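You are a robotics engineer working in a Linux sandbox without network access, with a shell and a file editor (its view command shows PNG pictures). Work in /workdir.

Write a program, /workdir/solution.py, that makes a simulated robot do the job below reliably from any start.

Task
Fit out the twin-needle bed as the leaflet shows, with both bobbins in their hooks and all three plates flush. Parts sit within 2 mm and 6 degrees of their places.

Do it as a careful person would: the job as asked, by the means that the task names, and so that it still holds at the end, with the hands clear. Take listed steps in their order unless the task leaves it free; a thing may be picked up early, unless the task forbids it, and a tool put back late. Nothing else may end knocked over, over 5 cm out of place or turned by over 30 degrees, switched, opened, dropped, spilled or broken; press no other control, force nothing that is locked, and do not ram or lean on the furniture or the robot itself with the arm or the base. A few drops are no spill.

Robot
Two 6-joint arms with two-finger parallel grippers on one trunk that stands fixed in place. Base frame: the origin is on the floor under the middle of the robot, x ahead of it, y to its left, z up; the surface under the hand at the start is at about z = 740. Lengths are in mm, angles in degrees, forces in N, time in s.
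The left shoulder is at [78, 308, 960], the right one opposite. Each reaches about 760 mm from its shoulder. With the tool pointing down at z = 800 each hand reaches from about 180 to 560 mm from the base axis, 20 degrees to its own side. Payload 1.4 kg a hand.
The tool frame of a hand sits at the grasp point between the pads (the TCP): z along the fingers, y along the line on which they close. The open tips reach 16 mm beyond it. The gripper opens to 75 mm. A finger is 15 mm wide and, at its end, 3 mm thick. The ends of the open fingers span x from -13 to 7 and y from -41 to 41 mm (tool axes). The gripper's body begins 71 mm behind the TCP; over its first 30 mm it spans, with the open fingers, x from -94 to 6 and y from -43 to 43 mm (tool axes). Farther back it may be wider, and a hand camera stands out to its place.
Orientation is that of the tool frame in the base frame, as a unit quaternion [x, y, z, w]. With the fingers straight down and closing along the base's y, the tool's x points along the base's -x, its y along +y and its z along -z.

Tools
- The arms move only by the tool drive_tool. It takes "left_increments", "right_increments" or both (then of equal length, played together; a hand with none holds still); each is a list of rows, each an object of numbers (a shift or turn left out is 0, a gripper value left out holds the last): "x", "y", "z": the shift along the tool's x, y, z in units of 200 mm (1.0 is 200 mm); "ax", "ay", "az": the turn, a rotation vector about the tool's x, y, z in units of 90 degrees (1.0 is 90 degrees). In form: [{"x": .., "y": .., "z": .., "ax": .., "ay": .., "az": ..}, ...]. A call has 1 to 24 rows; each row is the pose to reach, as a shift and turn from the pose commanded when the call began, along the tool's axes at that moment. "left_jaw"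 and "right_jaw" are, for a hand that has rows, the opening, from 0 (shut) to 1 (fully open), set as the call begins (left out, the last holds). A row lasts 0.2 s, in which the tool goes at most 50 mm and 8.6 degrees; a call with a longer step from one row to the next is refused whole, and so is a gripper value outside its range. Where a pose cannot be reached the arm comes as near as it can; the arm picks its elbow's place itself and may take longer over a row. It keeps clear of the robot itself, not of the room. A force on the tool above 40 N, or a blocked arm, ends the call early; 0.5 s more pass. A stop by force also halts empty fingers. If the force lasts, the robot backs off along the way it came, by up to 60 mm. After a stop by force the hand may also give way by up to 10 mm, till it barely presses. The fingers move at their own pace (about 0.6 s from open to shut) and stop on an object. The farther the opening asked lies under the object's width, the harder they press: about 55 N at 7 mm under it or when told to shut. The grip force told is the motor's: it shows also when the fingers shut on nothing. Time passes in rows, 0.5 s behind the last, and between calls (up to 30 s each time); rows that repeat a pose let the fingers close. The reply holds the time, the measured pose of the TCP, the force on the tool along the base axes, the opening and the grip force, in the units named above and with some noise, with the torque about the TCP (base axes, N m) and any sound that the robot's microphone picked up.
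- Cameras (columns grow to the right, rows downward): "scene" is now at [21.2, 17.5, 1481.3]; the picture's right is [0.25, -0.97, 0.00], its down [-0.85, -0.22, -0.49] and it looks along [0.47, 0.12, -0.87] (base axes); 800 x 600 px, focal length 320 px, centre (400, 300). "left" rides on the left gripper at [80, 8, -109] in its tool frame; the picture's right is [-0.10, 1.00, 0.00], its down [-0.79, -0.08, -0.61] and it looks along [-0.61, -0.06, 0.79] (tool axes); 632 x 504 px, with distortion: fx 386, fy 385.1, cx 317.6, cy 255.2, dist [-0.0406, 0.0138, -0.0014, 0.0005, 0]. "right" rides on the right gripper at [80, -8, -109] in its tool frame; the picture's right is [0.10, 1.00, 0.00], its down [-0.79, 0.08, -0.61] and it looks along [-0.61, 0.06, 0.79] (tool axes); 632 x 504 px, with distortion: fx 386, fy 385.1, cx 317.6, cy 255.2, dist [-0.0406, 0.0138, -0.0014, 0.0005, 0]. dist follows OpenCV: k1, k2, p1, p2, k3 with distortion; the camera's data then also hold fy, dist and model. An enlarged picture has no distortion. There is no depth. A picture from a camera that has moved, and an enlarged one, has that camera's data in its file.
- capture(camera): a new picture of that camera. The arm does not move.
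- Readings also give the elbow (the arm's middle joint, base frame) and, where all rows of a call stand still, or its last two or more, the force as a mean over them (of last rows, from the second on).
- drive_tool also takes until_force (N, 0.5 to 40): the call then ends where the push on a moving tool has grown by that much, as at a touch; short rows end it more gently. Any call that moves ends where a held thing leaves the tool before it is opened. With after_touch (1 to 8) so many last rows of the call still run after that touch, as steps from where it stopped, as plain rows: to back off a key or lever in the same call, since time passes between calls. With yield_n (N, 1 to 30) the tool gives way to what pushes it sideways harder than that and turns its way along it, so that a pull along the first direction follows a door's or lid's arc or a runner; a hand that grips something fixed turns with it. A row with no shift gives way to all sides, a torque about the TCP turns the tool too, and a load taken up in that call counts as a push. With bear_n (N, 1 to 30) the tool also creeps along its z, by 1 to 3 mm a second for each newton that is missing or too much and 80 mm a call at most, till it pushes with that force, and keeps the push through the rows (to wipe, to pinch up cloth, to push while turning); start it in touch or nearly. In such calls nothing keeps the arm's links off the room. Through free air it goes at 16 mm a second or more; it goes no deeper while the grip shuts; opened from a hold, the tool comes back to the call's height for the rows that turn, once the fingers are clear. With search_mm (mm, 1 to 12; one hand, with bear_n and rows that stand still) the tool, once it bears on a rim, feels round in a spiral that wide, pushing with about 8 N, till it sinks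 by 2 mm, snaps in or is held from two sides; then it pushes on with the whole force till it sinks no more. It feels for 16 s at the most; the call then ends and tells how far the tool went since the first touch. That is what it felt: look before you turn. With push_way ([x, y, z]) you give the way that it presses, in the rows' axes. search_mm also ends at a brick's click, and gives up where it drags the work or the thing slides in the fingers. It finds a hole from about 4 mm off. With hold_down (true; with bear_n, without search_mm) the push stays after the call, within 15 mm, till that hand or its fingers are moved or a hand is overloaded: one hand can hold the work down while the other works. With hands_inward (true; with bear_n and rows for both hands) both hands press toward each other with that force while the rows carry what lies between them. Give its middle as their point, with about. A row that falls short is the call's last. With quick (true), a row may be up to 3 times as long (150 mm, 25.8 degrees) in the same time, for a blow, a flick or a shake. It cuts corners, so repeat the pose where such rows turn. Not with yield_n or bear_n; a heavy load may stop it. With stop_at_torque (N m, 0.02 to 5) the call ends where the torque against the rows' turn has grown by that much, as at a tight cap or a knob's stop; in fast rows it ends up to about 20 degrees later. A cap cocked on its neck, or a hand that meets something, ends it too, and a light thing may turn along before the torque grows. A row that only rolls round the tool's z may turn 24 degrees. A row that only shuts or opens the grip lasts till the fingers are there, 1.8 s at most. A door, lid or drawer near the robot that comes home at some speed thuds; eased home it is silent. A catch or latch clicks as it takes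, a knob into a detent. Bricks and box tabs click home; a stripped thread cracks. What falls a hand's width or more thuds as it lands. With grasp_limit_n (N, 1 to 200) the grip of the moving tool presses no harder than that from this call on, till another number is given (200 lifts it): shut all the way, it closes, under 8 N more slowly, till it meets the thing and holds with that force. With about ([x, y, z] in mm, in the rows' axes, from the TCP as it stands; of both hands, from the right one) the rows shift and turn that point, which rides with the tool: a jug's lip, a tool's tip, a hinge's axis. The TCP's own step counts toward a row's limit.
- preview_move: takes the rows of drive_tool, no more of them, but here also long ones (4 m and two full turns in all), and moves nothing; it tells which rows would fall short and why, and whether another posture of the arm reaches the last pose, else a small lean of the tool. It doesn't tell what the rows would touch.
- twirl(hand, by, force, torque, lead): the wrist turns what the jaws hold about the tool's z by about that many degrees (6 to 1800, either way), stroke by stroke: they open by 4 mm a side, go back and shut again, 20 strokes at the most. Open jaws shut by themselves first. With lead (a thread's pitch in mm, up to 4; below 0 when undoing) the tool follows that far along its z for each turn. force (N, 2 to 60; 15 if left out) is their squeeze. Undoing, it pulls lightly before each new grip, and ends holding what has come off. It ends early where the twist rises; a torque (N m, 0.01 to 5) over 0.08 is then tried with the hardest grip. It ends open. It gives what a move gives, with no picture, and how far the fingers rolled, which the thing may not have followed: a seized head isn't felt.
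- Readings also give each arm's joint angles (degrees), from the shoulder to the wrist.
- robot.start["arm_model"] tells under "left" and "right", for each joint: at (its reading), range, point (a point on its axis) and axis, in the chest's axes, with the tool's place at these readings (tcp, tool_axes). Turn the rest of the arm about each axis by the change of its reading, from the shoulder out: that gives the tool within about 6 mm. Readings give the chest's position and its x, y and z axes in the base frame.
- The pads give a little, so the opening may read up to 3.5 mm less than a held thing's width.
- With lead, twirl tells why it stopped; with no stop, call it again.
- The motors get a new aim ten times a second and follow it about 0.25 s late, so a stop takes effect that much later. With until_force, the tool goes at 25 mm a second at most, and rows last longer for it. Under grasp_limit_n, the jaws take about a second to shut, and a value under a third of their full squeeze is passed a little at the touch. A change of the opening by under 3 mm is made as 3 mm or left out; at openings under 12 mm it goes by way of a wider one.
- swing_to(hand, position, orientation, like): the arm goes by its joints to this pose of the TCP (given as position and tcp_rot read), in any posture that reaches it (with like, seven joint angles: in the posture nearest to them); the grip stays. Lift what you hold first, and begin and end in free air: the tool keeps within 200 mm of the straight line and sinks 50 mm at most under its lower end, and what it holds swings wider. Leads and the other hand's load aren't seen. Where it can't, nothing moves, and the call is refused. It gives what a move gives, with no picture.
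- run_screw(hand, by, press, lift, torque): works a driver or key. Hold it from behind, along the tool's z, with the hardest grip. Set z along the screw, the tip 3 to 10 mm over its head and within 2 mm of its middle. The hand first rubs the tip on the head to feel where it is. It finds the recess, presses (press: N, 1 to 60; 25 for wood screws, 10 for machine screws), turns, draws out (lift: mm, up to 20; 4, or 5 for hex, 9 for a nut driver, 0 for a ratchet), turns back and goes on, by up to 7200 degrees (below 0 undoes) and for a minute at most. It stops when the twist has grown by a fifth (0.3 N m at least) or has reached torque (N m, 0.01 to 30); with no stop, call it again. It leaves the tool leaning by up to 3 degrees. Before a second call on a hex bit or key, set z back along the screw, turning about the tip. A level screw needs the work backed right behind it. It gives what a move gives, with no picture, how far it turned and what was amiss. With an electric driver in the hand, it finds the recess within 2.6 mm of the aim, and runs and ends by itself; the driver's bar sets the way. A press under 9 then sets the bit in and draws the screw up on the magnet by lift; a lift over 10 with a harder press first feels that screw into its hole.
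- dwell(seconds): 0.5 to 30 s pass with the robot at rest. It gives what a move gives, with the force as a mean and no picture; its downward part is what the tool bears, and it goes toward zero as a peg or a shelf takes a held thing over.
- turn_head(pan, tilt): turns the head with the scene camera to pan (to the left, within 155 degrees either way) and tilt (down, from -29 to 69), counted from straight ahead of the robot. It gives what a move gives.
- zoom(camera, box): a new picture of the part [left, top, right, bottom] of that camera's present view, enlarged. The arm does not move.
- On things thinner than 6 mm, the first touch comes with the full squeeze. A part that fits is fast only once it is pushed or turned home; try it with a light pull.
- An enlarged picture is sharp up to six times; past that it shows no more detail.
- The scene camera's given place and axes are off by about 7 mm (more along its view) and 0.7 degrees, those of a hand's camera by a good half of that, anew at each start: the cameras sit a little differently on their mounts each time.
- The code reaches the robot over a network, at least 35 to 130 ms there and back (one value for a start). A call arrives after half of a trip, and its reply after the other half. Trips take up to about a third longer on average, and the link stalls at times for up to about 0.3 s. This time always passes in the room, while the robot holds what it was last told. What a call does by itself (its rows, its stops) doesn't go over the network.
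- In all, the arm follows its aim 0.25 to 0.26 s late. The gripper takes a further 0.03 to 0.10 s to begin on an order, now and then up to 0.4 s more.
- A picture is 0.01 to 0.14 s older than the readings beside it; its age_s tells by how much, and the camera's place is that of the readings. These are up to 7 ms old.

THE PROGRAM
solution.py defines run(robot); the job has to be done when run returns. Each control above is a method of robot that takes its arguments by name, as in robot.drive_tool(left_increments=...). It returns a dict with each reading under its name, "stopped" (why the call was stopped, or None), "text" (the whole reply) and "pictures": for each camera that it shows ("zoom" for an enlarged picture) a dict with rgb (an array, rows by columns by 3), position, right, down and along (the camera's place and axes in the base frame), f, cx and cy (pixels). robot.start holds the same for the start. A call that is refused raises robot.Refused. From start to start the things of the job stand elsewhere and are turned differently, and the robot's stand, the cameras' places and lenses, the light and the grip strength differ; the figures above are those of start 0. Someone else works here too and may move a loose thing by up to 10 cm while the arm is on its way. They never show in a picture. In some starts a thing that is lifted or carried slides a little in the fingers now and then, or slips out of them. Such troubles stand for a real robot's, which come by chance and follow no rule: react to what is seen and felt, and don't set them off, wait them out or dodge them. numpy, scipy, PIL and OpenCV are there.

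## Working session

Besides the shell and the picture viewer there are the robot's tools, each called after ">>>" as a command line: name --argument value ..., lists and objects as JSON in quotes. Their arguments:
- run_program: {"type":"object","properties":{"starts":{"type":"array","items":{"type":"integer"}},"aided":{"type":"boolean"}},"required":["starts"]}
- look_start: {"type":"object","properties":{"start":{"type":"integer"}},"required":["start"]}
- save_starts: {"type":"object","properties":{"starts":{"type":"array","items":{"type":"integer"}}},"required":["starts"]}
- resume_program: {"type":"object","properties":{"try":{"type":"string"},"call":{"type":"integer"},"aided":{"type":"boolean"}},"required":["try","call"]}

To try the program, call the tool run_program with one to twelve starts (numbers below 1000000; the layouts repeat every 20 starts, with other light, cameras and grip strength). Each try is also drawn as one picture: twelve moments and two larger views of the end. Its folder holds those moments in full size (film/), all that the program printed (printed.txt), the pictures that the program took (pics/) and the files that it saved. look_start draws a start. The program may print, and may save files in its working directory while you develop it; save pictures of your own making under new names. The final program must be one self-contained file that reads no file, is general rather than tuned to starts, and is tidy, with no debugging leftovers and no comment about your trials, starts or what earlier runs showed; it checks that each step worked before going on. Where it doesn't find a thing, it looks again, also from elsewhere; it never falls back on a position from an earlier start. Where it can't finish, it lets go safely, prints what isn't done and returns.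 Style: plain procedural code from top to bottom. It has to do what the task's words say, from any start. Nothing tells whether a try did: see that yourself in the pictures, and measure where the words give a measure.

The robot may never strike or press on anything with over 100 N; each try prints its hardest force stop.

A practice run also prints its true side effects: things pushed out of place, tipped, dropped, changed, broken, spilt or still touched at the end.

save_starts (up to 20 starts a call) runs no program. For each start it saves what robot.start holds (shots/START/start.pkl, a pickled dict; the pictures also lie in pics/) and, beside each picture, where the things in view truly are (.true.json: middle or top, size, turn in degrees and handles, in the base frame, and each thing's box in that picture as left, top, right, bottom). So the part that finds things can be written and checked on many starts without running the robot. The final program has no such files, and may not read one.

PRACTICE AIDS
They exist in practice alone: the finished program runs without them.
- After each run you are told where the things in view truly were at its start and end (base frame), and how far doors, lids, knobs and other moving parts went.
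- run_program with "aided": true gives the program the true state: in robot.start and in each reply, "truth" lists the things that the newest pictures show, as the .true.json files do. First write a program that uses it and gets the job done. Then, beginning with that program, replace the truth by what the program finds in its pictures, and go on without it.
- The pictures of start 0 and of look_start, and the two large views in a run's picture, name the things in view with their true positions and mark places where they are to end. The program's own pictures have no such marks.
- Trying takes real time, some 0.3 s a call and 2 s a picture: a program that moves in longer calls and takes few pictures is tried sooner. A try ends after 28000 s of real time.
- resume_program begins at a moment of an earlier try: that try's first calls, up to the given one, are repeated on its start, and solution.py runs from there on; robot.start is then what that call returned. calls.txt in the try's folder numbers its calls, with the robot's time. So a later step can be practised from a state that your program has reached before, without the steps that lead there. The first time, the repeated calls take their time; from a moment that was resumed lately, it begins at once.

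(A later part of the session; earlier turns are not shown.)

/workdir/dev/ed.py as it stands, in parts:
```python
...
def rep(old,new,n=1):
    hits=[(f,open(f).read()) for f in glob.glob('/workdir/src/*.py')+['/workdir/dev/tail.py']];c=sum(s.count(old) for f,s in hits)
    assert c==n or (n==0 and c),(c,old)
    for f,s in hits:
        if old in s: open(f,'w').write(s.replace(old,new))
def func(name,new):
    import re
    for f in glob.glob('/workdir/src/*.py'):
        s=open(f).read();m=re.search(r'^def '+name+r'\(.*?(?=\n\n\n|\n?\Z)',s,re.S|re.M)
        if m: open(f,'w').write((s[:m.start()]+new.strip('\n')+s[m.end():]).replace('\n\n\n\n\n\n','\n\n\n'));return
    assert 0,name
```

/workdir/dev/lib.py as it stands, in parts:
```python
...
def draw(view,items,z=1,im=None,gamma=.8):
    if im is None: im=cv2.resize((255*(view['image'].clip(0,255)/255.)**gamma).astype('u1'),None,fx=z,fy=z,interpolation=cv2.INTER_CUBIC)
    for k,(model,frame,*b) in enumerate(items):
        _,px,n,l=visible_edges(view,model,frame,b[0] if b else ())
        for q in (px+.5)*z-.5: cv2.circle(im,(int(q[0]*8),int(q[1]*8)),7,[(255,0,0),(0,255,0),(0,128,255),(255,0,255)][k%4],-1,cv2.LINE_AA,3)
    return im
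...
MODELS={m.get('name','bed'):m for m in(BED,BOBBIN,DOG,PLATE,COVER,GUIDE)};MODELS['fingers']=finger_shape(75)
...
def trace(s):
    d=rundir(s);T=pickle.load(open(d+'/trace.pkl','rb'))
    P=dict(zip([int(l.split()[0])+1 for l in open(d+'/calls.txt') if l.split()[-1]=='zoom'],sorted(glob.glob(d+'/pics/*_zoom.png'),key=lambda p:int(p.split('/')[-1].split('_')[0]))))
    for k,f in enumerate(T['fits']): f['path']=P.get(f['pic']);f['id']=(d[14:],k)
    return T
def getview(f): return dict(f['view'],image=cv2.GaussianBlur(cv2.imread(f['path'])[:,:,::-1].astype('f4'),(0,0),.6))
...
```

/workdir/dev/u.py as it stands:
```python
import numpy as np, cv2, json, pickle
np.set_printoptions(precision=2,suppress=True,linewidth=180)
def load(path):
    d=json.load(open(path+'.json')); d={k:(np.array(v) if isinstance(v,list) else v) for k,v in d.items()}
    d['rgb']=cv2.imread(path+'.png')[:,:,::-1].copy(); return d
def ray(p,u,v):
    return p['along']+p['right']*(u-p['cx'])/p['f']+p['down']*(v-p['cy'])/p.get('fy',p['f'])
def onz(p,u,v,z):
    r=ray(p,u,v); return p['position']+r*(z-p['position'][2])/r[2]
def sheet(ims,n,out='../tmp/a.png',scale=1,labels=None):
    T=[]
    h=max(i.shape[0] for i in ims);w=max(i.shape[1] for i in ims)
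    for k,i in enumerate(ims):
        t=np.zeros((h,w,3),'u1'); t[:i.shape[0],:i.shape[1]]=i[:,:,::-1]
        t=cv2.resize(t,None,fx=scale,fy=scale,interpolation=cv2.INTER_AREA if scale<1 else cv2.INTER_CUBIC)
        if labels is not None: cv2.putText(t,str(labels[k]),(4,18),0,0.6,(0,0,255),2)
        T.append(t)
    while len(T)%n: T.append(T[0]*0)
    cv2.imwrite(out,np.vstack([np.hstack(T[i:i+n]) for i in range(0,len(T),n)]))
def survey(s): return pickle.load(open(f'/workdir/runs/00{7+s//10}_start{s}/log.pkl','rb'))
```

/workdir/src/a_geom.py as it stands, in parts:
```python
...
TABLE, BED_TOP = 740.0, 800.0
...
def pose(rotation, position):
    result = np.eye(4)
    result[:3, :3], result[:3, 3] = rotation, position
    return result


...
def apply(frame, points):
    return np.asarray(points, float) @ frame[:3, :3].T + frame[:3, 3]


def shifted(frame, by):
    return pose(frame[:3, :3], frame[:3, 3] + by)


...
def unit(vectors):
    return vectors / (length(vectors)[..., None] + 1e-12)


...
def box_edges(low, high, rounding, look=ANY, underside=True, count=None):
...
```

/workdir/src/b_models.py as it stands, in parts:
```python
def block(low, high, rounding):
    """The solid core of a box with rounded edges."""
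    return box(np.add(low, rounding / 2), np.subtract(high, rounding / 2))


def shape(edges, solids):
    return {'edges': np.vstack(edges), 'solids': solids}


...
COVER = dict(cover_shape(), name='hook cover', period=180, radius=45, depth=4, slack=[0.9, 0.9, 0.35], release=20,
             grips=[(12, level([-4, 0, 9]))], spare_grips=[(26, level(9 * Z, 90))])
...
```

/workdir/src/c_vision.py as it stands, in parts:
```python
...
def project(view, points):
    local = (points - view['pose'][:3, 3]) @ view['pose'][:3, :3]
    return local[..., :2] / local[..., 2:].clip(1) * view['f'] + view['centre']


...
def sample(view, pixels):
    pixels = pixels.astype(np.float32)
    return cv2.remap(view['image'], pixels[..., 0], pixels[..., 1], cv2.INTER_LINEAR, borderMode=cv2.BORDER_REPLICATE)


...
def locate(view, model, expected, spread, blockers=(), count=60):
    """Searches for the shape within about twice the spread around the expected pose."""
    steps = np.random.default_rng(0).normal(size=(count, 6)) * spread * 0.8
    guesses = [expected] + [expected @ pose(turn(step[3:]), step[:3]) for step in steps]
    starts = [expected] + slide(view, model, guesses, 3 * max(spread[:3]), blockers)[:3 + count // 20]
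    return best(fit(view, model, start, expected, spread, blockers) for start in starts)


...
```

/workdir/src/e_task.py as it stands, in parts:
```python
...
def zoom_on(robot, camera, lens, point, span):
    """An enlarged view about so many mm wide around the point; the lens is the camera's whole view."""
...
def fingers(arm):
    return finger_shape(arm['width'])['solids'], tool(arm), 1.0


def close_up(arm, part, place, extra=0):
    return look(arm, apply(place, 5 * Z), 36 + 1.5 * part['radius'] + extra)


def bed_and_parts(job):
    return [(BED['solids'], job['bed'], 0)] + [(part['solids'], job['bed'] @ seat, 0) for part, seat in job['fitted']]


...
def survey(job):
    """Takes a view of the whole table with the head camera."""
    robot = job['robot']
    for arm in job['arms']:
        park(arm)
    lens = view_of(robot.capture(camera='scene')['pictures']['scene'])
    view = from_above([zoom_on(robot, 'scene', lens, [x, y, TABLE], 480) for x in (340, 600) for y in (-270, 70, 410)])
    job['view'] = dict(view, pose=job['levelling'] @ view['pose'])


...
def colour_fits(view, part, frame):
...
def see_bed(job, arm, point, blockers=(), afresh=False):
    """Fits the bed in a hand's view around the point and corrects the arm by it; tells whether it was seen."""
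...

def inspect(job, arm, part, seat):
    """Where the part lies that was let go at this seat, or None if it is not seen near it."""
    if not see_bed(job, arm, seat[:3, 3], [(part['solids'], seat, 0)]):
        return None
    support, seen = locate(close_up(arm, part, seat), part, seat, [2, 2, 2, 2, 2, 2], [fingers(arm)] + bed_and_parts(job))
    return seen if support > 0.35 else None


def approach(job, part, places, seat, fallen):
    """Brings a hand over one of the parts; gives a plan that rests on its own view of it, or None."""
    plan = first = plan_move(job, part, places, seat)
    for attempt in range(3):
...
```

```bash
cd /workdir && cat dev/tail.py dev/lib.py dev/ed.py dev/sm.py dev/t24.py dev/t22.py tr.sh tt.sh; ls; ls tries 2>/dev/null | tail -20
```

```text
# ======== development trace
import pickle, sys, traceback, time
np.set_printoptions(precision=2, suppress=True, linewidth=200)
_T = {'pic': -1, 'depth': 0, 'fits': [], 'lines': [], 'calls': 0, 'time': 0, 'moves': [], 'anchors': []}
def _say(*a): _T['lines'].append('%4d %5.0f ' % (_T['calls'], _T['time']) + ' '.join(str(x) for x in a))
def _wrap(name, before=None, after=None):
    f = globals()[name]
    def g(*a, **k):
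        if before: before(*a, **k)
        r = f(*a, **k)
        if after: after(r, *a, **k)
        return r
    globals()[name] = g
def _name(m): return m.get('name', 'bed' if m is BED else 'fingers')
def _in(*a, **k): _T['depth'] += 1
def _rec(kind, r, view, model, expected, spread, blockers):
    _T['depth'] -= 1
    if _T['depth'] or 'pic' not in view: return
    _T['fits'].append(dict(pic=view['pic'], view={k: view[k] for k in ('f', 'centre', 'pose')}, model=_name(model), expected=expected, spread=spread, blockers=blockers, support=r[0], seen=r[1], by=sys._getframe(3).f_code.co_name))
    _say('      #%d' % (len(_T['fits']) - 1), kind, _name(model), 'pic', view['pic'], 'sup %.2f' % r[0], difference(r[1], expected))
_wrap('fit', _in, lambda r, view, model, frame, expected, spread, blockers=(), **k: _rec('fit', r, view, model, expected, spread, blockers))
_wrap('locate', _in, lambda r, view, model, expected, spread, blockers=(), *a, **k: _rec('loc', r, view, model, expected, spread, blockers))
_wrap('look', None, lambda r, *a: r.update(pic=_T['calls'] + 1))
_wrap('locate_tumbled', _in, lambda r, view, o, model, spot, d, blockers: _rec('tum', r, view, model, level(spot), [9] * 6, blockers))
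def _anch(r, arm, *a):
    _T['anchors'].append((arm['hand'], arm['joints'], arm['read'], tool(arm), sys._getframe(2).f_code.co_name)); _say('      anchor', arm['error'][:3, 3], turn_of(arm['error']))
_wrap('anchor', None, _anch)
_wrap('miss', None, lambda r, arm, held, goal, tol: _say('    miss %.1f' % r, weighting(arm, held, np.ones(6)) @ difference(goal, tool(arm) @ held)))
_wrap('pulse', lambda arm, step: _T.update(q=arm['joints'], fr=arm['friction'].copy()), lambda r, arm, step: (_T['moves'].append((arm['hand'], _T['q'], step, arm['joints'] - _T['q'], _T['fr'])), _say('        pulse', step, arm['joints'] - _T['q'])))
for _n in ('sink', 'wiggle'):
    _wrap(_n, lambda arm, *a: _T.update(t=tool(arm)), lambda r, arm, held, x, n=_n: _say('   ', n, np.round(x, 1), '->', difference(tool(arm), _T['t'])))
_wrap('travel', None, lambda r, arm, goals, *a, **k: _say('      travel', arm['hand'], goals[-1][:3, 3], 'off', difference(tool(arm), goals[-1]), 'w', arm['width']))
_wrap('set_jaws', None, lambda r, arm, o, **k: _say('    jaws', o, arm['width'], _T['grip']))
for _n in ('find_upright', 'find_moved'): _wrap(_n, None, lambda r, job, part, *a: _say(' found', part['name'], [(p[:3, 3].round().tolist(), round(yaw_of(p)), round(tilt_of(p))) for p in r]))
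_T['surveys'] = []
def _surv(r, job):
    _say(' survey', len(_T['surveys'])); cv2.imwrite('survey%d.jpg' % len(_T['surveys']), job['view']['image'][:, :, ::-1].clip(0, 255).astype('u1'), [1, 97])
    _T['surveys'].append(dict(view={k: job['view'][k] for k in ('f', 'centre', 'pose')}, bed=job.get('bed'), fitted=len(job['fitted'])))
_wrap('survey', None, _surv)
DROPS = ()
_play, _carry = play, carry
def carry(job, arm, part, held, target):
    _T.setdefault('rng', np.random.default_rng(int(job['bed'][0, 3] * 1000)))
    _T['drop'] = part['name'].split()[-1] in DROPS and _T.get('dropped') != len(job['fitted']) and (over_bed(job, target) or _T['rng'].random() < .3)
    if _T['drop']: _T['dropped'] = len(job['fitted'])
    return _carry(job, arm, part, held, target)
def play(arm, commands, opening=None, **o):
    if not _T.get('drop'): return _play(arm, commands, opening, **o)
    _T['drop'] = False; k = _T['rng'].integers(1, len(commands) - 3)
    _play(arm, commands[:k]); _play(arm, commands[k:k + 3], arm['width'] + 20); _play(arm, [arm['joints']] * 4, 0)
    _say('!! TEST left the tool', tool(arm)[:3, 3]); return False
_wrap('pick', lambda job, part, plan, f: _say('  PICK', part['name'], plan['arm']['hand'], 'cost %.0f' % plan['cost'], 'lean %.0f' % (180 - tilt_of(plan['held'])), 'w', plan['width'], plan['source'][:3, 3].round(), round(yaw_of(plan['source'])), plan['target'][:3, 3].round(), round(yaw_of(plan['target'])), 'tilt', round(tilt_of(plan['source'])), round(tilt_of(plan['target']))),
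      lambda r, job, part, plan, f: _say('  picked', None if r is None else difference(inverse(plan['held']) @ r, np.eye(4))))
_wrap('insert', lambda job, part, plan, *a: _T.update(seat=plan['target']), lambda r, *a: _say('  inserted', r if np.ndim(r) == 0 else difference(r, _T['seat'])))
_wrap('watch', None, lambda r, job, part, plan, *a, **k: _say('    watch', None if r is None else difference(tool(plan['arm']) @ r, _T['seat'])))
_wrap('standing_out', None, lambda r, *a: _say('    out %.2f' % r))
_wrap('examine', None, lambda r, job, part, plan, *a: _say('  examined', plan['arm']['hand'], None if r is None else (r[:3, 3].round().tolist(), round(yaw_of(r)), round(tilt_of(r)))))
_wrap('inspect', None, lambda r, job, arm, part, seat, *a: _say('  inspect', None if r is None else difference(r, seat)))
_wrap('install', lambda job, part, seat: _say('INSTALL', part['name']), lambda r, *a: _say('installed', r))
CAP = 650
class _Spy:
    def __init__(s, robot): s.r = robot; s.start = robot.start; s.Refused = robot.Refused
    def __getattr__(s, n):
        def call(**k):
            if _T['calls'] > CAP: raise RuntimeError('CAP')
            r = getattr(s.r, n)(**k); _T['calls'] += 1; _T['grip'] = (r.get('left_gripper_force'), r.get('right_gripper_force')); _T['time'] = r.get('time', _T['time'])
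            if r.get('stopped'): _say('!! STOPPED', n, r['stopped'])
            for l in r['text'].split('\n'):
                if 'sound' in l or 'hear' in l: _say('!!', l)
            return r
        return call
_run = run
def run(robot):
    t = time.time()
    try: _run(_Spy(robot))
    except Exception: _say(traceback.format_exc()); print(traceback.format_exc()[-60:])
    _say('wall %.0f cpu %.0f' % (time.time() - t, time.process_time()))
    open('trace.txt', 'w').write('\n'.join(_T['lines']) + '\n')
    pickle.dump({k: _T[k] for k in ('fits', 'moves', 'anchors', 'surveys')}, open('trace.pkl', 'wb'))
import glob,time
from u import sheet,survey,pickle
for f in sorted(glob.glob('/workdir/src/[a-y]_*.py')): exec(compile(open(f).read(),f,'exec'))
def draw(view,items,z=1,im=None,gamma=.8):
    if im is None: im=cv2.resize((255*(view['image'].clip(0,255)/255.)**gamma).astype('u1'),None,fx=z,fy=z,interpolation=cv2.INTER_CUBIC)
    for k,(model,frame,*b) in enumerate(items):
        _,px,n,l=visible_edges(view,model,frame,b[0] if b else ())
        for q in (px+.5)*z-.5: cv2.circle(im,(int(q[0]*8),int(q[1]*8)),7,[(255,0,0),(0,255,0),(0,128,255),(255,0,255)][k%4],-1,cv2.LINE_AA,3)
    return im
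def bundle(make,par,free,groups,frames,expected,spread,rounds=(6,4,3,2),stiff=.3):
    """groups: list of list of (view,arg,blockers)"""
    for span in rounds:
        n=len(free);N=n+6*len(frames);Js=[];O=[];S=[]
        for g,(G,F) in enumerate(zip(groups,frames)):
            for v,arg,bl in G:
                m=make(par,arg);pts,px,nr,lk=visible_edges(v,m,F,bl);eye=apply(inverse(F),v['pose'][:3,3])
                if len(pts)<5: continue
                allp=apply(F,outline(m['edges'],eye)[0]);idx=length(pts[:,None]-allp).argmin(1)
                J=np.zeros((len(pts),N))
                for j,k in enumerate(free):
                    q=dict(par);q[k]+=.01;J[:,j]=((project(v,apply(F,outline(make(q,arg)['edges'],eye)[0][idx]))-px)*nr).sum(1)*100
                ax=F[:3,:3].T
                for j,mo in enumerate([*ax,*(np.radians(np.cross(a,pts-F[:3,3])) for a in ax)]): J[:,n+6*g+j]=((project(v,pts+.01*mo)-px)*nr).sum(1)*100
                o,s=edge_hits(v,px,nr,lk,span+1);Js.append(J);O.append(o);S.append(s)
        J=np.vstack(Js);O=np.vstack(O);S=np.vstack(S);K=np.diag([stiff]*n+list(1/np.square(spread))*len(frames));x=np.zeros(N)
        pr=np.concatenate([np.zeros(n)]+[np.r_[(inverse(F)@E)[:3,3],turn_of(inverse(F)@E)] for F,E in zip(frames,expected)])
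        for w in np.geomspace(span*.7,max(.8,span/3),6):
            W=S*np.exp(-.5*((O-(J@x)[:,None])/w)**2);b=np.arange(len(W)),W.argmax(1);A=J.T*W[b];x=np.linalg.solve(A@J+K,A@O[b]+K@pr)
        for k,v in zip(free,x): par[k]+=v
        frames=[F@pose(turn(x[n+6*g+3:n+6*g+6]),x[n+6*g:n+6*g+3]) for g,F in enumerate(frames)]
    print('support',round(W[b].mean(),3),'med',round(np.median(abs(O[b]-J@x)),2),{k:round(float(par[k]),2) for k in free})
    return frames
MODELS={m.get('name','bed'):m for m in(BED,BOBBIN,DOG,PLATE,COVER,GUIDE)};MODELS['fingers']=finger_shape(75)
def rundir(s): return sorted(glob.glob(f'/workdir/runs/*{s}' if '_' in str(s) else f'/workdir/runs/*_start{s}'))[-1]
def trace(s):
    d=rundir(s);T=pickle.load(open(d+'/trace.pkl','rb'))
    P=dict(zip([int(l.split()[0])+1 for l in open(d+'/calls.txt') if l.split()[-1]=='zoom'],sorted(glob.glob(d+'/pics/*_zoom.png'),key=lambda p:int(p.split('/')[-1].split('_')[0]))))
    for k,f in enumerate(T['fits']): f['path']=P.get(f['pic']);f['id']=(d[14:],k)
    return T
def getview(f): return dict(f['view'],image=cv2.GaussianBlur(cv2.imread(f['path'])[:,:,::-1].astype('f4'),(0,0),.6))
np.set_printoptions(precision=2,suppress=True,linewidth=200)
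def getjob(s,k):
    S=pickle.load(open(rundir(s)+'/trace.pkl','rb'))['surveys'][k]
    return dict(view=dict(S['view'],image=cv2.imread(rundir(s)+'/survey%d.jpg'%k)[:,:,::-1].astype('f4')),bed=S['bed'],fitted=STEPS[:S['fitted']],empty=[],missed=[])
import glob
def rep(old,new,n=1):
    hits=[(f,open(f).read()) for f in glob.glob('/workdir/src/*.py')+['/workdir/dev/tail.py']];c=sum(s.count(old) for f,s in hits)
    assert c==n or (n==0 and c),(c,old)
    for f,s in hits:
        if old in s: open(f,'w').write(s.replace(old,new))
def func(name,new):
    import re
    for f in glob.glob('/workdir/src/*.py'):
        s=open(f).read();m=re.search(r'^def '+name+r'\(.*?(?=\n\n\n|\n?\Z)',s,re.S|re.M)
        if m: open(f,'w').write((s[:m.start()]+new.strip('\n')+s[m.end():]).replace('\n\n\n\n\n\n','\n\n\n'));return
    assert 0,name
import sys,glob,re
for s in sys.argv[1:]:
    d=sorted(glob.glob(f'/workdir/runs/*_start{s}'))[-1];o=f'{s}:';last=0
    for l in open(d+'/trace.txt'):
        w=l.split()
        if 'INSTALL' in l: o+=f'\n  {w[0]} {w[-1][:3]} '
        elif 'PICK' in l: m=re.search(r'(left|right).*lean (\d+).*\[.* (\d+)\.\] .*tilt (\d+)',l);o+=f" {m[1][0].upper()}{m[2]}{'*' if m[3]=='740' else ''}{'t'+m[4] if int(m[4])>4 else ''}:"
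        elif 'picked None' in l: o+='x'
        elif 'examined' in l and 'None' in l: o+=' e?'
        elif 'found' in l and l.strip().endswith('[]'): o+=' f?'
        elif ' sink ' in l and float(w[3])>4.01 and float(w[3])!=9: o+='s'
        elif ' wiggle ' in l: o+='w'
        elif 'watch None' in l: o+='?'
        elif 'inserted' in l: o+='+' if 'True' in l else '-'
        elif 'left the tool' in l: o+=f' DROP@{w[0]} '
        elif '!!' in l: o+=f' !!@{w[0]} '
        elif 'Error' in l: o+=l
        elif 'wall' in l: o+=f'\n  end {w[0]} calls {w[1]}s '+' '.join(w[2:])
    print(o.replace('\n ',' |') if len(sys.argv)>5 else o)
from mk import *
np.set_printoptions(precision=2,suppress=True,linewidth=200)
R={s:trace('014_start%d'%s)['fits'] for s in (20,24,32,38)}
def cov(pol):
    sheet, handle = ([-34.6, -27.75, 0], [34.6, 27.75, 4], 0.6), ([-13, -6.1, 3.5], [13, 6.1, 16.2], 1.5)
    e=box_edges(*sheet)
    if pol: e[e[:,5]==1,10]=LIGHTER
    return shape([e, box_edges(*handle, count=8)], [block(*sheet), block(*handle)])
def out(f,m,place,seat):
    sight = unit((place - f['view']['pose'])[:3, 3])
    place = shifted(place, sight * np.clip((seat - place)[:2, 3] @ sight[:2] / (1 - sight[2] ** 2), -1.5, 1.5))
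    gaps = apply(place, m['edges'][:, :3]) - apply(seat, m['edges'][:, :3]);return gaps[:,2].max()
for s in R:
  for f in R[s]:
    if f['model']=='hook cover' and f['by']=='inspect':
        v=getview(f);o=[]
        for m in (cov(0),cov(1)):
            sup,g=locate(v,m,f['expected'],f['spread'],f['blockers']);o+=['%.2f'%sup,difference(g,f['expected']),'out %.1f |'%out(f,m,g,f['expected'])]
        print(f['id'],*o)
for s in R:
    F=[f for f in R[s] if f['model']=='hook cover' and f['by']=='see_held'][:14]
    for m in (COVER,cov(0),cov(1)):
        o=[]
        for f in F:
            sup,g=locate(getview(f),m,f['expected'],f['spread'],f['blockers']);c=inverse(f['view']['pose'])@g;o.append((sup,length(c[:3,3]),*turn_of(inverse(f['seen'])@g)[:2]))
        o=np.array(o);print(s,'sup %.2f'%o[:,0].mean(),o[:,1].round(1),o[:,2:].mean(0),o[:,2:].std(0))
from lib import *
import u,types,sys
_fit=fit
for s in map(int,sys.argv[1:]):
  d=pickle.load(open(f'../shots/{s}/start.pkl','rb'));L=u.survey(s);it=iter([L[1],L[2],L[3]]*4)
  robot=types.SimpleNamespace(start=d,turn_head=lambda **k:0,capture=lambda **k:{'pictures':{'scene':L[0]}},zoom=lambda **k:{'pictures':{'zoom':next(it)}})
  job={'robot':robot,'arms':[new_arm(robot,h) for h in SIDES],'fitted':[],'levelling':np.eye(4),'missed':[],'empty':[]}
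  for a in job['arms']: a['parked']=True
  find_bed(job);survey(job);out=[]
  for part in (BOBBIN,DOG,PLATE,COVER,GUIDE):
    P=find_upright(job,part,job['view'],around_bed(job))
    out.append(part['name'][-3:]+' '+','.join('%.2f'%fit(job['view'],part,p,p,[20,20,6,2,2,10])[0] for p in P))
  print(s,*out,flush=True)
d=$(ls -d /workdir/runs/*_start$1 | tail -1); grep -E "${2:-INSTALL|PICK|picked None|inserted|inspect|sink|wiggle|!!|wall|Error}" $d/trace.txt | sed 's/  */ /g; s/\[ /[/g; s/ \]/]/g; s/; the commanded pose.*//' | sed "s,^ *, ," | cut -c1-170
sh /workdir/tr.sh $1 "${4:-#.*(plate|cover|guide|dog|bobbin)|watch|sink|wiggle|jaws| out |miss}" | awk -v a=$2 -v b=$3 '$1>=a&&$1<=b' | cut -d" " -f2,4- | sed 's/pic [0-9]* sup //; s/loc //; s/throat //; s/hook //; s/edge //'
build.sh
dev
pics
runs
shots
solution.py
src
start0
tmp
tr.sh
tt.sh
```

```bash
cd /workdir && cp -r src tmp/src_v3 && ls runs | tail -16 && cat dev/mk.py | head -20 && cd dev && python - <<'E'
from ed import *
func('cover_shape','''
def cover_shape():
    sheet, handle = ([-34.6, -27.75, 0], [34.6, 27.75, 4], 0.6), ([-13, -6.1, 3.5], [13, 6.1, 16.2], 1.5)
    return shape([box_edges(*sheet), box_edges(*handle, count=8)], [block(*sheet), block(*handle)])
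''')
E
cat > t30.py <<'E'
from lib import *
import os
def out(f,m,place,seat):
    sight = unit((place - f['view']['pose'])[:3, 3]);d=0.8*m['depth']-1.5
    place = shifted(place, sight * np.clip((seat - place)[:2, 3] @ sight[:2] / (1 - sight[2] ** 2), -d, d))
    gaps = apply(place, m['edges'][:, :3]) - apply(seat, m['edges'][:, :3]);return abs(gaps[:,2]).max()
for d in sorted(glob.glob('../runs/01[4-9]_*')):
    if not os.path.exists(d+'/trace.pkl'): continue
    for f in trace(d.split('/')[-1])['fits']:
        if f['by']=='inspect' and f['model']!='bed':
            m=MODELS[f['model']];v=getview(f);E=f['expected']
            a,ga=locate(v,m,E,[.5,.5,.3,.3,.3,1],f['blockers']);b,gb=locate(v,m,E,[3]*6,f['blockers'],300)
            print(f['id'],f['model'][-5:],'tight %.2f out %.1f | free %.2f out %.1f'%(a,out(f,m,ga,E),b,out(f,m,gb,E)),'d %.2f'%(b-a))
E
time python t30.py
```

```text
013_start0
013_start18
014_start20
014_start24
014_start32
014_start38
015_start20
015_start22
015_start23
015_start32
016_start21
016_start25
016_start26
016_start27
017_start21
017_start25
from lib import *
def plate(p,a=0):
    L,W,l,w,H=p['L'],p['W'],p['l'],p['w'],p['H']
    edges, solids = [box_edges([-L, -W, 0], [L, W, H], p['r'])], []
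    for s in (1, -1):
        for height, face in ((H, Z), (0, -Z)):
            edges += [straight([-l, s * w, height], [l, s * w, height], face, -s * Y,rounding=p['q']),
                      straight([s * l, -w, height], [s * l, w, height], face, -s * X,rounding=p['q'])]
        solids += [box([.3-L, s * (w+.2), 0.2], [L-.3, s * (W-.3), H-.2]), box([s * (l+.2), .3-W, 0.2], [s * (L-.3), W-.3, H-.2])]
    return shape(edges, solids)
def cover(p,a=0):
    sheet, handle = ([-p['L'], -p['W'], 0], [p['L'], p['W'], p['H']], p['r']), ([-p['l'], -p['w'], p['b']], [p['l'], p['w'], p['T']], p['q'])
    return shape([box_edges(*sheet,count=24), box_edges(*handle, count=8)], [block(*sheet), block(*handle)])
def guide(p,a=0):
    body, fence = ([-p['L'], -p['W'], 0], [p['M'], p['W'], p['H']], p['r']), ([p['m'], -p['w'], 0], [p['l'], p['w'], p['T']], p['q'])
    holes = [circle([s * p['d'], 0, p['H']], p['h'], hole=True, count=16) for s in (1, -1)]
    return shape([box_edges(*body,count=12), box_edges(*fence,count=10)] + holes, [block(*body), block(*fence)])
def bobbin(p,a=0):
    R,H=p['R'],p['H']
    edges = [circle([0, 0, H], R, count=64), circle([0, 0, H], p['h'], hole=True, count=16),
('014_start20', 26) obbin tight 0.82 out 0.6 | free 0.83 out 0.5 d 0.01
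('014_start20', 53) obbin tight 0.76 out 0.5 | free 0.77 out 0.4 d 0.01
('014_start20', 69) d dog tight 0.51 out 0.3 | free 0.56 out 0.4 d 0.06
('014_start20', 172) plate tight 0.77 out 0.6 | free 0.77 out 0.6 d 0.01
('014_start24', 24) obbin tight 0.71 out 0.5 | free 0.81 out 0.5 d 0.10
('014_start24', 37) obbin tight 0.83 out 0.7 | free 0.85 out 0.7 d 0.02
('014_start24', 62) d dog tight 0.50 out 0.4 | free 0.53 out 0.5 d 0.03
('014_start24', 156) plate tight 0.76 out 0.7 | free 0.77 out 0.7 d 0.01
('014_start24', 187) cover tight 0.48 out 1.0 | free 0.64 out 3.4 d 0.16
('014_start24', 416) cover tight 0.76 out 0.6 | free 0.77 out 0.6 d 0.01
('014_start24', 445) cover tight 0.72 out 0.8 | free 0.73 out 0.9 d 0.01
('014_start24', 585) cover tight 0.65 out 1.0 | free 0.68 out 0.9 d 0.03
('014_start24', 600) guide tight 0.51 out 0.4 | free 0.56 out 0.5 d 0.06
('014_start32', 42) obbin tight 0.86 out 0.6 | free 0.87 out 0.5 d 0.01
('014_start32', 60) obbin tight 0.84 out 0.5 | free 0.85 out 0.5 d 0.01
('014_start32', 93) d dog tight 0.55 out 0.4 | free 0.61 out 0.4 d 0.06
('014_start32', 212) plate tight 0.64 out 0.4 | free 0.68 out 0.4 d 0.04
('014_start32', 250) cover tight 0.70 out 0.8 | free 0.78 out 0.8 d 0.09
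('014_start32', 640) cover tight 0.73 out 1.0 | free 0.75 out 1.1 d 0.02
('014_start32', 671) cover tight 0.72 out 0.9 | free 0.73 out 0.6 d 0.02
('014_start38', 20) obbin tight 0.75 out 0.3 | free 0.76 out 0.3 d 0.01
('014_start38', 35) obbin tight 0.78 out 0.5 | free 0.78 out 0.5 d 0.01
('014_start38', 48) d dog tight 0.42 out 0.9 | free 0.44 out 1.8 d 0.02
('014_start38', 115) plate tight 0.66 out 0.9 | free 0.67 out 1.4 d 0.01
('014_start38', 158) cover tight 0.66 out 1.0 | free 0.70 out 0.8 d 0.04
('014_start38', 233) cover tight 0.63 out 0.8 | free 0.66 out 1.1 d 0.03
('014_start38', 250) guide tight 0.55 out 0.7 | free 0.57 out 0.8 d 0.02
('015_start20', 21) obbin tight 0.83 out 0.5 | free 0.84 out 0.5 d 0.01
('015_start20', 51) obbin tight 0.76 out 0.7 | free 0.77 out 0.7 d 0.01
('015_start20', 68) d dog tight 0.53 out 0.3 | free 0.58 out 0.3 d 0.05
('015_start20', 81) plate tight 0.72 out 0.6 | free 0.73 out 0.5 d 0.01
('015_start22', 25) obbin tight 0.81 out 0.9 | free 0.83 out 0.9 d 0.02
('015_start22', 49) obbin tight 0.76 out 1.0 | free 0.79 out 1.0 d 0.03
('015_start22', 70) d dog tight 0.52 out 0.3 | free 0.54 out 0.3 d 0.03
('015_start22', 87) d dog tight 0.48 out 1.0 | free 0.53 out 1.0 d 0.04
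('015_start22', 104) d dog tight 0.54 out 0.4 | free 0.56 out 0.3 d 0.02
('015_start22', 119) plate tight 0.65 out 0.7 | free 0.67 out 0.7 d 0.02
('015_start22', 134) cover tight 0.65 out 0.7 | free 0.66 out 0.8 d 0.01
('015_start22', 151) cover tight 0.73 out 0.7 | free 0.77 out 1.2 d 0.04
('015_start22', 168) guide tight 0.52 out 0.4 | free 0.54 out 0.5 d 0.03
('015_start23', 27) obbin tight 0.82 out 0.5 | free 0.83 out 0.5 d 0.01
('015_start23', 41) obbin tight 0.85 out 0.6 | free 0.87 out 0.6 d 0.02
('015_start23', 61) d dog tight 0.52 out 0.3 | free 0.54 out 0.3 d 0.02
('015_start23', 83) d dog tight 0.48 out 0.4 | free 0.56 out 0.3 d 0.08
('015_start23', 102) d dog tight 0.51 out 0.3 | free 0.55 out 0.3 d 0.04
('015_start23', 128) d dog tight 0.47 out 0.5 | free 0.55 out 0.4 d 0.08
('015_start23', 143) plate tight 0.67 out 0.7 | free 0.69 out 0.7 d 0.02
('015_start23', 158) cover tight 0.66 out 0.7 | free 0.68 out 0.8 d 0.01
('015_start23', 176) cover tight 0.76 out 0.7 | free 0.77 out 0.8 d 0.01
('015_start23', 197) guide tight 0.56 out 0.3 | free 0.58 out 0.4 d 0.02
('015_start32', 32) obbin tight 0.82 out 0.7 | free 0.84 out 0.7 d 0.01
('015_start32', 49) obbin tight 0.84 out 0.6 | free 0.85 out 0.6 d 0.01
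('015_start32', 163) d dog tight 0.57 out 0.4 | free 0.59 out 0.3 d 0.02
('015_start32', 176) plate tight 0.68 out 0.6 | free 0.69 out 0.6 d 0.01
('015_start32', 203) cover tight 0.47 out 2.8 | free 0.63 out 3.1 d 0.15
('015_start32', 220) cover tight 0.57 out 0.9 | free 0.65 out 1.5 d 0.08
('017_start21', 30) obbin tight 0.78 out 0.5 | free 0.79 out 0.5 d 0.01
('017_start21', 116) obbin tight 0.76 out 0.1 | free 0.76 out 0.1 d 0.00
('017_start21', 156) d dog tight 0.51 out 0.5 | free 0.56 out 0.6 d 0.05
('017_start21', 177) plate tight 0.79 out 0.1 | free 0.80 out 0.1 d 0.00
('017_start21', 207) cover tight 0.74 out 1.2 | free 0.79 out 0.7 d 0.05
('017_start21', 226) cover tight 0.68 out 0.7 | free 0.74 out 0.9 d 0.07
('017_start21', 250) guide tight 0.50 out 0.7 | free 0.56 out 0.8 d 0.05
('017_start25', 29) obbin tight 0.49 out 0.1 | free 0.49 out 0.1 d -0.00
('017_start25', 53) obbin tight 0.69 out 0.4 | free 0.74 out 0.4 d 0.05
('017_start25', 86) d dog tight 0.45 out 0.0 | free 0.49 out 0.3 d 0.04
('017_start25', 111) plate tight 0.46 out 0.9 | free 0.48 out 0.9 d 0.01
real	1m5.664s
user	1m4.826s
sys	0m0.897s
```

```bash
cd /workdir && ls runs/015_start32 | head -20; sh tr.sh 32 | tail -22; cat dev/sh2.py
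```

```text
calls.txt
film
film.png
pics
printed.txt
solution.py
trace.pkl
trace.txt
 512 874 wiggle [2.2 -0.9 -2.3] -> [0.64 -0.16 -2.9 0.19 0.11 0.2]
 514 874 inserted True
 518 879 inspect [0.13 -0.37 0.41 0.01 -0.13 0.05]
 518 879 INSTALL hook cover
 529 894 PICK hook cover left cost 62 lean 14 w 26 [497. 216. 751.] -88 [370. 20. 740.] -135 tilt 0 0
 544 923 sink 9 -> [-2.1 1.98 -6.2 0.51 0.67 0.09]
 545 926 sink 9 -> [-0.11 0.11 -0.9 0.2 0.18 0.08]
 552 942 PICK hook cover right cost 41 lean 34 w 12 [365. 29. 737.] 46 [614. -53. 796.] 0 tilt 0 0
 583 988 sink 7.7 -> [-1.1 -0.2 -4.4 -0.17 0.36 0.17]
 586 994 wiggle [2.2 0.9 -2.3] -> [3.34 -0.19 -1.8 0.2 -0.37 -0.27]
 590 1000 wiggle [2.8 0. -2.6] -> [0.4 0.08 -2.1 -0.24 0.33 0.16]
 592 1000 inserted True
 596 1005 inspect [1.46 1.01 1.24 1.16 -0.7 -0.14]
 599 1008 PICK hook cover right cost 55 lean 38 w 12 [614. -52. 796.] 0 [614. -53. 796.] 0 tilt 1 0
 639 1062 sink 6.9 -> [-1.15 -0.28 -3. -0.18 0.36 0.14]
 642 1068 wiggle [2.2 0.9 -2.3] -> [1.82 0.47 -3.7 0.14 -0.11 -0.13]
 644 1068 inserted True
 648 1074 inspect [0.81 0.41 -0.05 1.26 -0.19 -0.16]
 648 1074 INSTALL hook cover
 if _T['calls'] > CAP: raise RuntimeError('CAP')
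 RuntimeError: CAP
 651 1080 wall 900 cpu 172
from lib import *
import sys
ims=[];L=[]
for a in sys.argv[1:]:
    s,ids=a.split(':');F=trace(s)['fits']
    for i in ids.split(','):
        f=F[int(i)];ims.append(draw(getview(f),[(MODELS[f['model']],f['seen'],f['blockers'])]));L.append(s+':'+i)
sheet(ims,min(3,len(ims)),labels=L,scale=.85 if len(ims)>3 else 1)
```

```bash
cd /workdir/dev && python - <<'E'
from lib import *
F=trace('015_start32')['fits'];ims=[]
for i in (203,220):
    f=F[i];v=getview(f);ims.append(draw(v,[]));ims.append(draw(v,[(COVER,f['expected'],f['blockers'])]))
sheet(ims,2,labels=['203','','220',''],scale=1)
E
```

```text
(no output)
```

View /workdir/tmp/a.png

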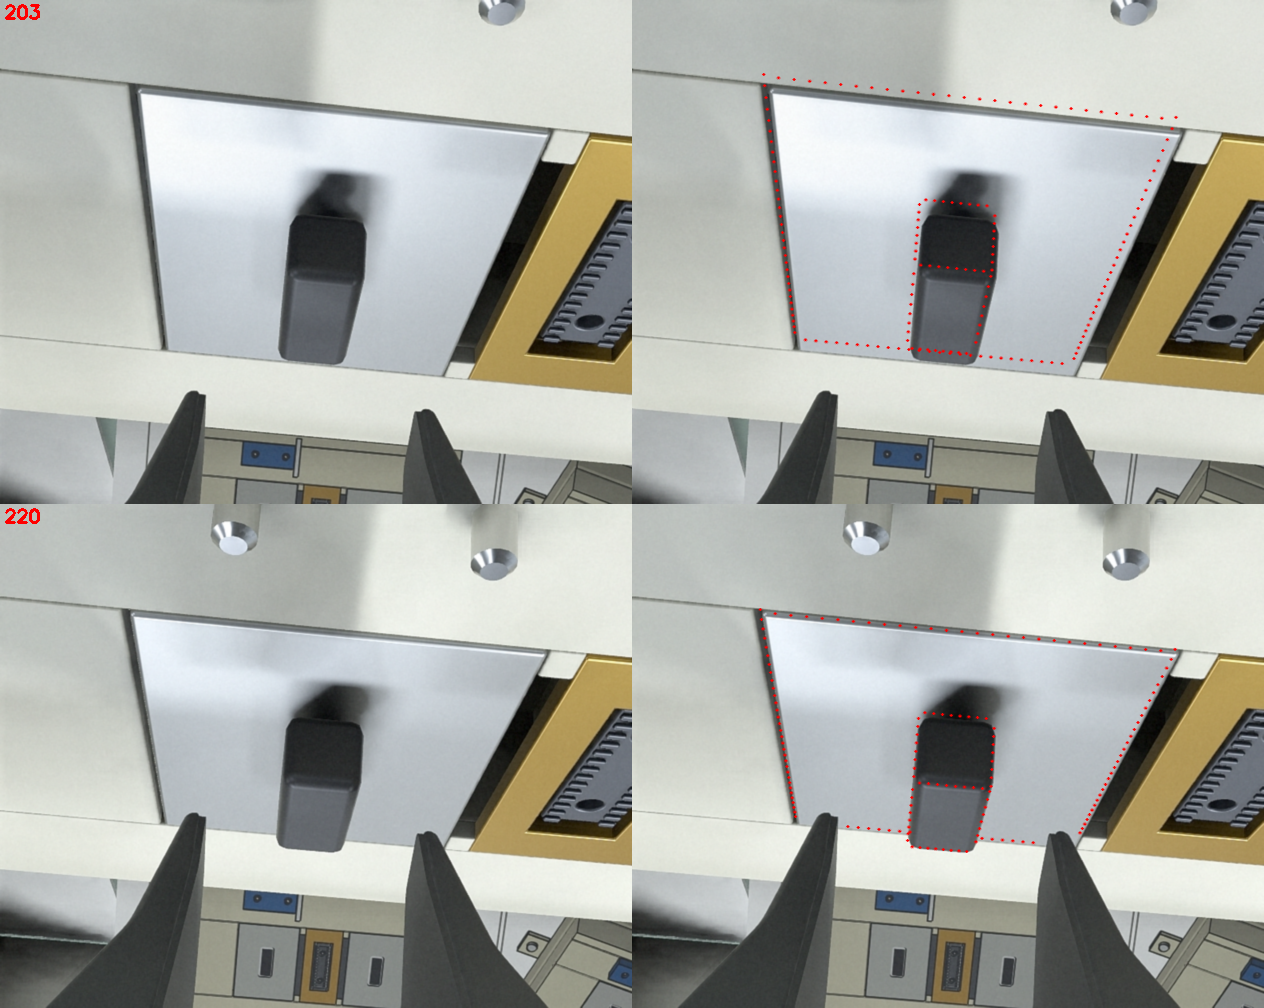

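```bash
cd /workdir/dev && python - <<'E'
from ed import *
func('from_above','''
def from_above(views, middle, size, scale):
    """Joins views from one point into one that looks straight down on a field of this size (mm)."""
    eye, corner = views[0]['pose'][:3, 3], middle[:2] + np.divide(size, 2)
    rows, columns = np.mgrid[:int(size[0] * scale), :int(size[1] * scale)].astype(np.float32)
    points = np.dstack([corner[0] - rows / scale, corner[1] - columns / scale, 0 * rows + middle[2]])
    image, total = np.zeros(points.shape, np.float32), 1e-6
    for view in views:
        pixels = project(view, points)
        weight = np.minimum(pixels, view['image'].shape[1::-1] - pixels).min(2, keepdims=True).clip(0) ** 2
        image, total = image + weight * sample(view, pixels), total + weight
    return {'image': (image / total).astype(np.float32), 'f': scale * (eye[2] - middle[2]),
            'centre': scale * (corner - eye[:2])[::-1], 'pose': pose(np.column_stack([-Y, -X, -Z]), eye)}
''')
rep('''    view = from_above([zoom_on(robot, 'scene', lens, [x, y, TABLE], 480) for x in (340, 600) for y in (-270, 70, 410)])
''','''    views = [zoom_on(robot, 'scene', lens, [x, y, TABLE], 480) for x in (340, 600) for y in (-270, 70, 410)]
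    view = from_above(views, [480, 75, TABLE], [600, 1150], 1.6)
''')
func('inspect','''
def inspect(job, arm, part, seat):
    """Where the part lies that was let go at this seat, or None if it is not seen near it."""
    if not see_bed(job, arm, seat[:3, 3], [(part['solids'], seat, 0)]):
        return None
    view, blockers = close_up(arm, part, seat), [fingers(arm)] + bed_and_parts(job)
    home = locate(view, part, seat, [0.5, 0.5, 0.3, 0.3, 0.3, 1], blockers)
    astray = locate(view, part, seat, [3, 3, 3, 3, 3, 3], blockers, 300)
    support, seen = home if home[0] > astray[0] - 0.07 else astray
    return seen if support > 0.35 else None
''')
E
sh ../tr.sh 21 "found|examined|PICK|TEST|tum|survey|INSTALL" | sed -n 1,60p
```

```text
 14 10 survey 0
 23 32 INSTALL bobbin
 32 40 survey 1
 32 40 found bobbin [([518.0, -151.0, 749.0], 6, 0), ([577.0, -165.0, 748.0], 0, 0)]
 34 50 examined right ([514.0, -150.0, 754.0], 6, 0)
 34 50 PICK bobbin right cost 25 lean 14 w 26 [514. -150. 754.] 6 [370. 20. 740.] 45 tilt 0 0
 56 96 examined left ([363.0, 8.0, 741.0], -45, 0)
 56 96 PICK bobbin left cost 10 lean 22 w 26 [363. 8. 741.] -45 [563. 119. 781.] -15 tilt 0 0
 74 122 !! TEST left the tool [385.52 29.3 808.88]
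 83 128 survey 2
 83 128 found bobbin [([374.0, 8.0, 745.0], -81, 178)]
 85 148 #17 tum bobbin pic 86 sup 0.56 [-6.12 -3.52 1.59 -0.16 -0.01 -37.25]
 85 148 examined left ([368.0, 4.0, 741.0], -37, 0)
 87 154 examined left ([368.0, 4.0, 741.0], -52, 0)
 87 154 PICK bobbin left cost 10 lean 22 w 26 [368. 4. 741.] -52 [563. 119. 781.] -15 tilt 0 0
 117 197 INSTALL bobbin
 126 203 survey 3
 126 203 found bobbin [([577.0, -165.0, 748.0], 6, 0)]
 128 210 examined right ([573.0, -165.0, 756.0], 6, 0)
 128 210 PICK bobbin right cost 33 lean 30 w 26 [573. -165. 756.] 6 [564. 15. 781.] 30 tilt 0 0
 141 232 !! TEST left the tool [561.42 16.16 846.4]
 150 238 survey 4
 150 238 found bobbin []
 154 253 #38 tum bobbin pic 155 sup 0.61 [18.26 30. 55.79 163.97 -17.87 -59.92]
 154 253 examined left ([585.0, 49.0, 856.0], -16, 140)
 157 261 examined left ([595.0, 69.0, 873.0], -34, 39)
 157 261 PICK bobbin left cost 119 lean 62 w 26 [595. 69. 873.] -34 [370. 20. 740.] -45 tilt 39 24
 168 271 survey 5
 168 271 found bobbin []
 172 287 #46 tum bobbin pic 173 sup 0.51 [18.77 19.53 39.57 -95.07 -3.94 -15.46]
 172 287 examined left ([614.0, 90.0, 840.0], -7, 95)
 178 306 examined right None
 187 314 survey 6
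 187 314 found bobbin []
 187 314 found bobbin []
 189 335 found bobbin []
 198 340 survey 7
 198 340 found bobbin []
 202 365 #53 tum bobbin pic 203 sup 0.51 [27.41 29.18 33.93 8.96 -110.54 117.55]
 202 365 examined left ([622.0, 100.0, 834.0], 171, 85)
 208 384 examined right None
 218 392 survey 8
 218 392 found bobbin []
 218 392 found bobbin []
 220 412 found bobbin []
 229 417 survey 9
 229 417 found bobbin []
 233 441 #60 tum bobbin pic 234 sup 0.45 [27.58 18.67 34.19 -47.65 -110.93 -109.04]
 233 441 examined left ([623.0, 89.0, 834.0], 166, 94)
 239 460 examined right None
 249 469 survey 10
 249 469 found bobbin []
 249 469 found bobbin []
 251 490 found bobbin []
 260 495 survey 11
 260 495 found bobbin []
 264 520 #67 tum bobbin pic 265 sup 0.55 [-11.09 -2. 45.53 5.43 42.34 14.62]
 264 520 examined left ([584.0, 69.0, 846.0], 20, 43)
 267 529 examined left ([599.0, 78.0, 877.0], -38, 42)
 267 529 PICK bobbin left cost 171 lean 62 w 26 [599. 78. 877.] -38 [370. 20. 740.] -45 tilt 42 24
```

```bash
cd /workdir/dev && python sh2.py 21:38,46,53,67
```

```text
(no output)
```

View /workdir/tmp/a.png

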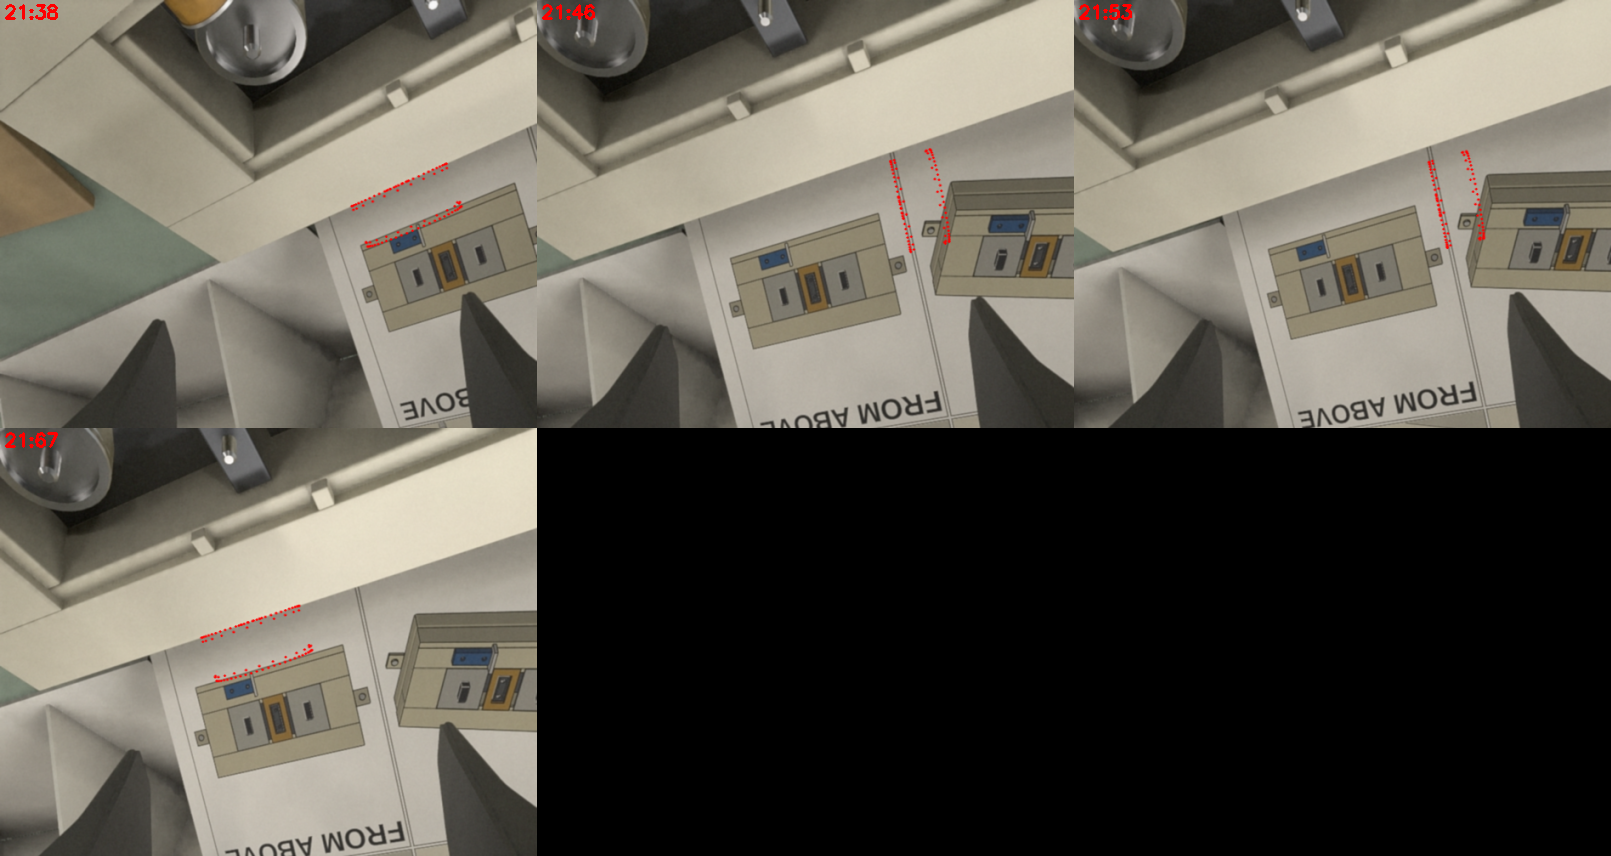

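```bash
cd /workdir/dev && cat > t31.py <<'E'
from lib import *
import os,collections
R=collections.defaultdict(list)
_s=sample
last=[None]
def sample(v,p):
    r=_s(v,p);last[0]=r;return r
import lib;lib.sample=sample
for d in sorted(glob.glob('../runs/01[1-9]_*')):
    if not os.path.exists(d+'/trace.pkl'): continue
    try: F=trace(d.split('/')[-1])['fits']
    except Exception as e: continue
    for f in F:
        if f.get('by')=='examine' and f['model']!='bed' and f['support']>.5 and f['seen'][2,3]<810 and f['path']:
            m=MODELS[f['model']];ok=colour_fits(getview(f),m,f['seen']);R[f['model']].append((ok,f['id'],np.median(last[0][0],0).round()))
for k,v in R.items():
    print(k,sum(a for a,*_ in v),len(v),[(b,c.tolist()) for a,b,c in v if not a][:8])
E
python t31.py
```

```text
bobbin 44 46 [(('017_start21', 74), [220.0, 214.0, 206.0]), (('017_start21', 75), [233.0, 227.0, 218.0])]
feed dog 88 88 []
throat plate 15 15 []
hook cover 86 86 []
edge guide 17 17 []
```

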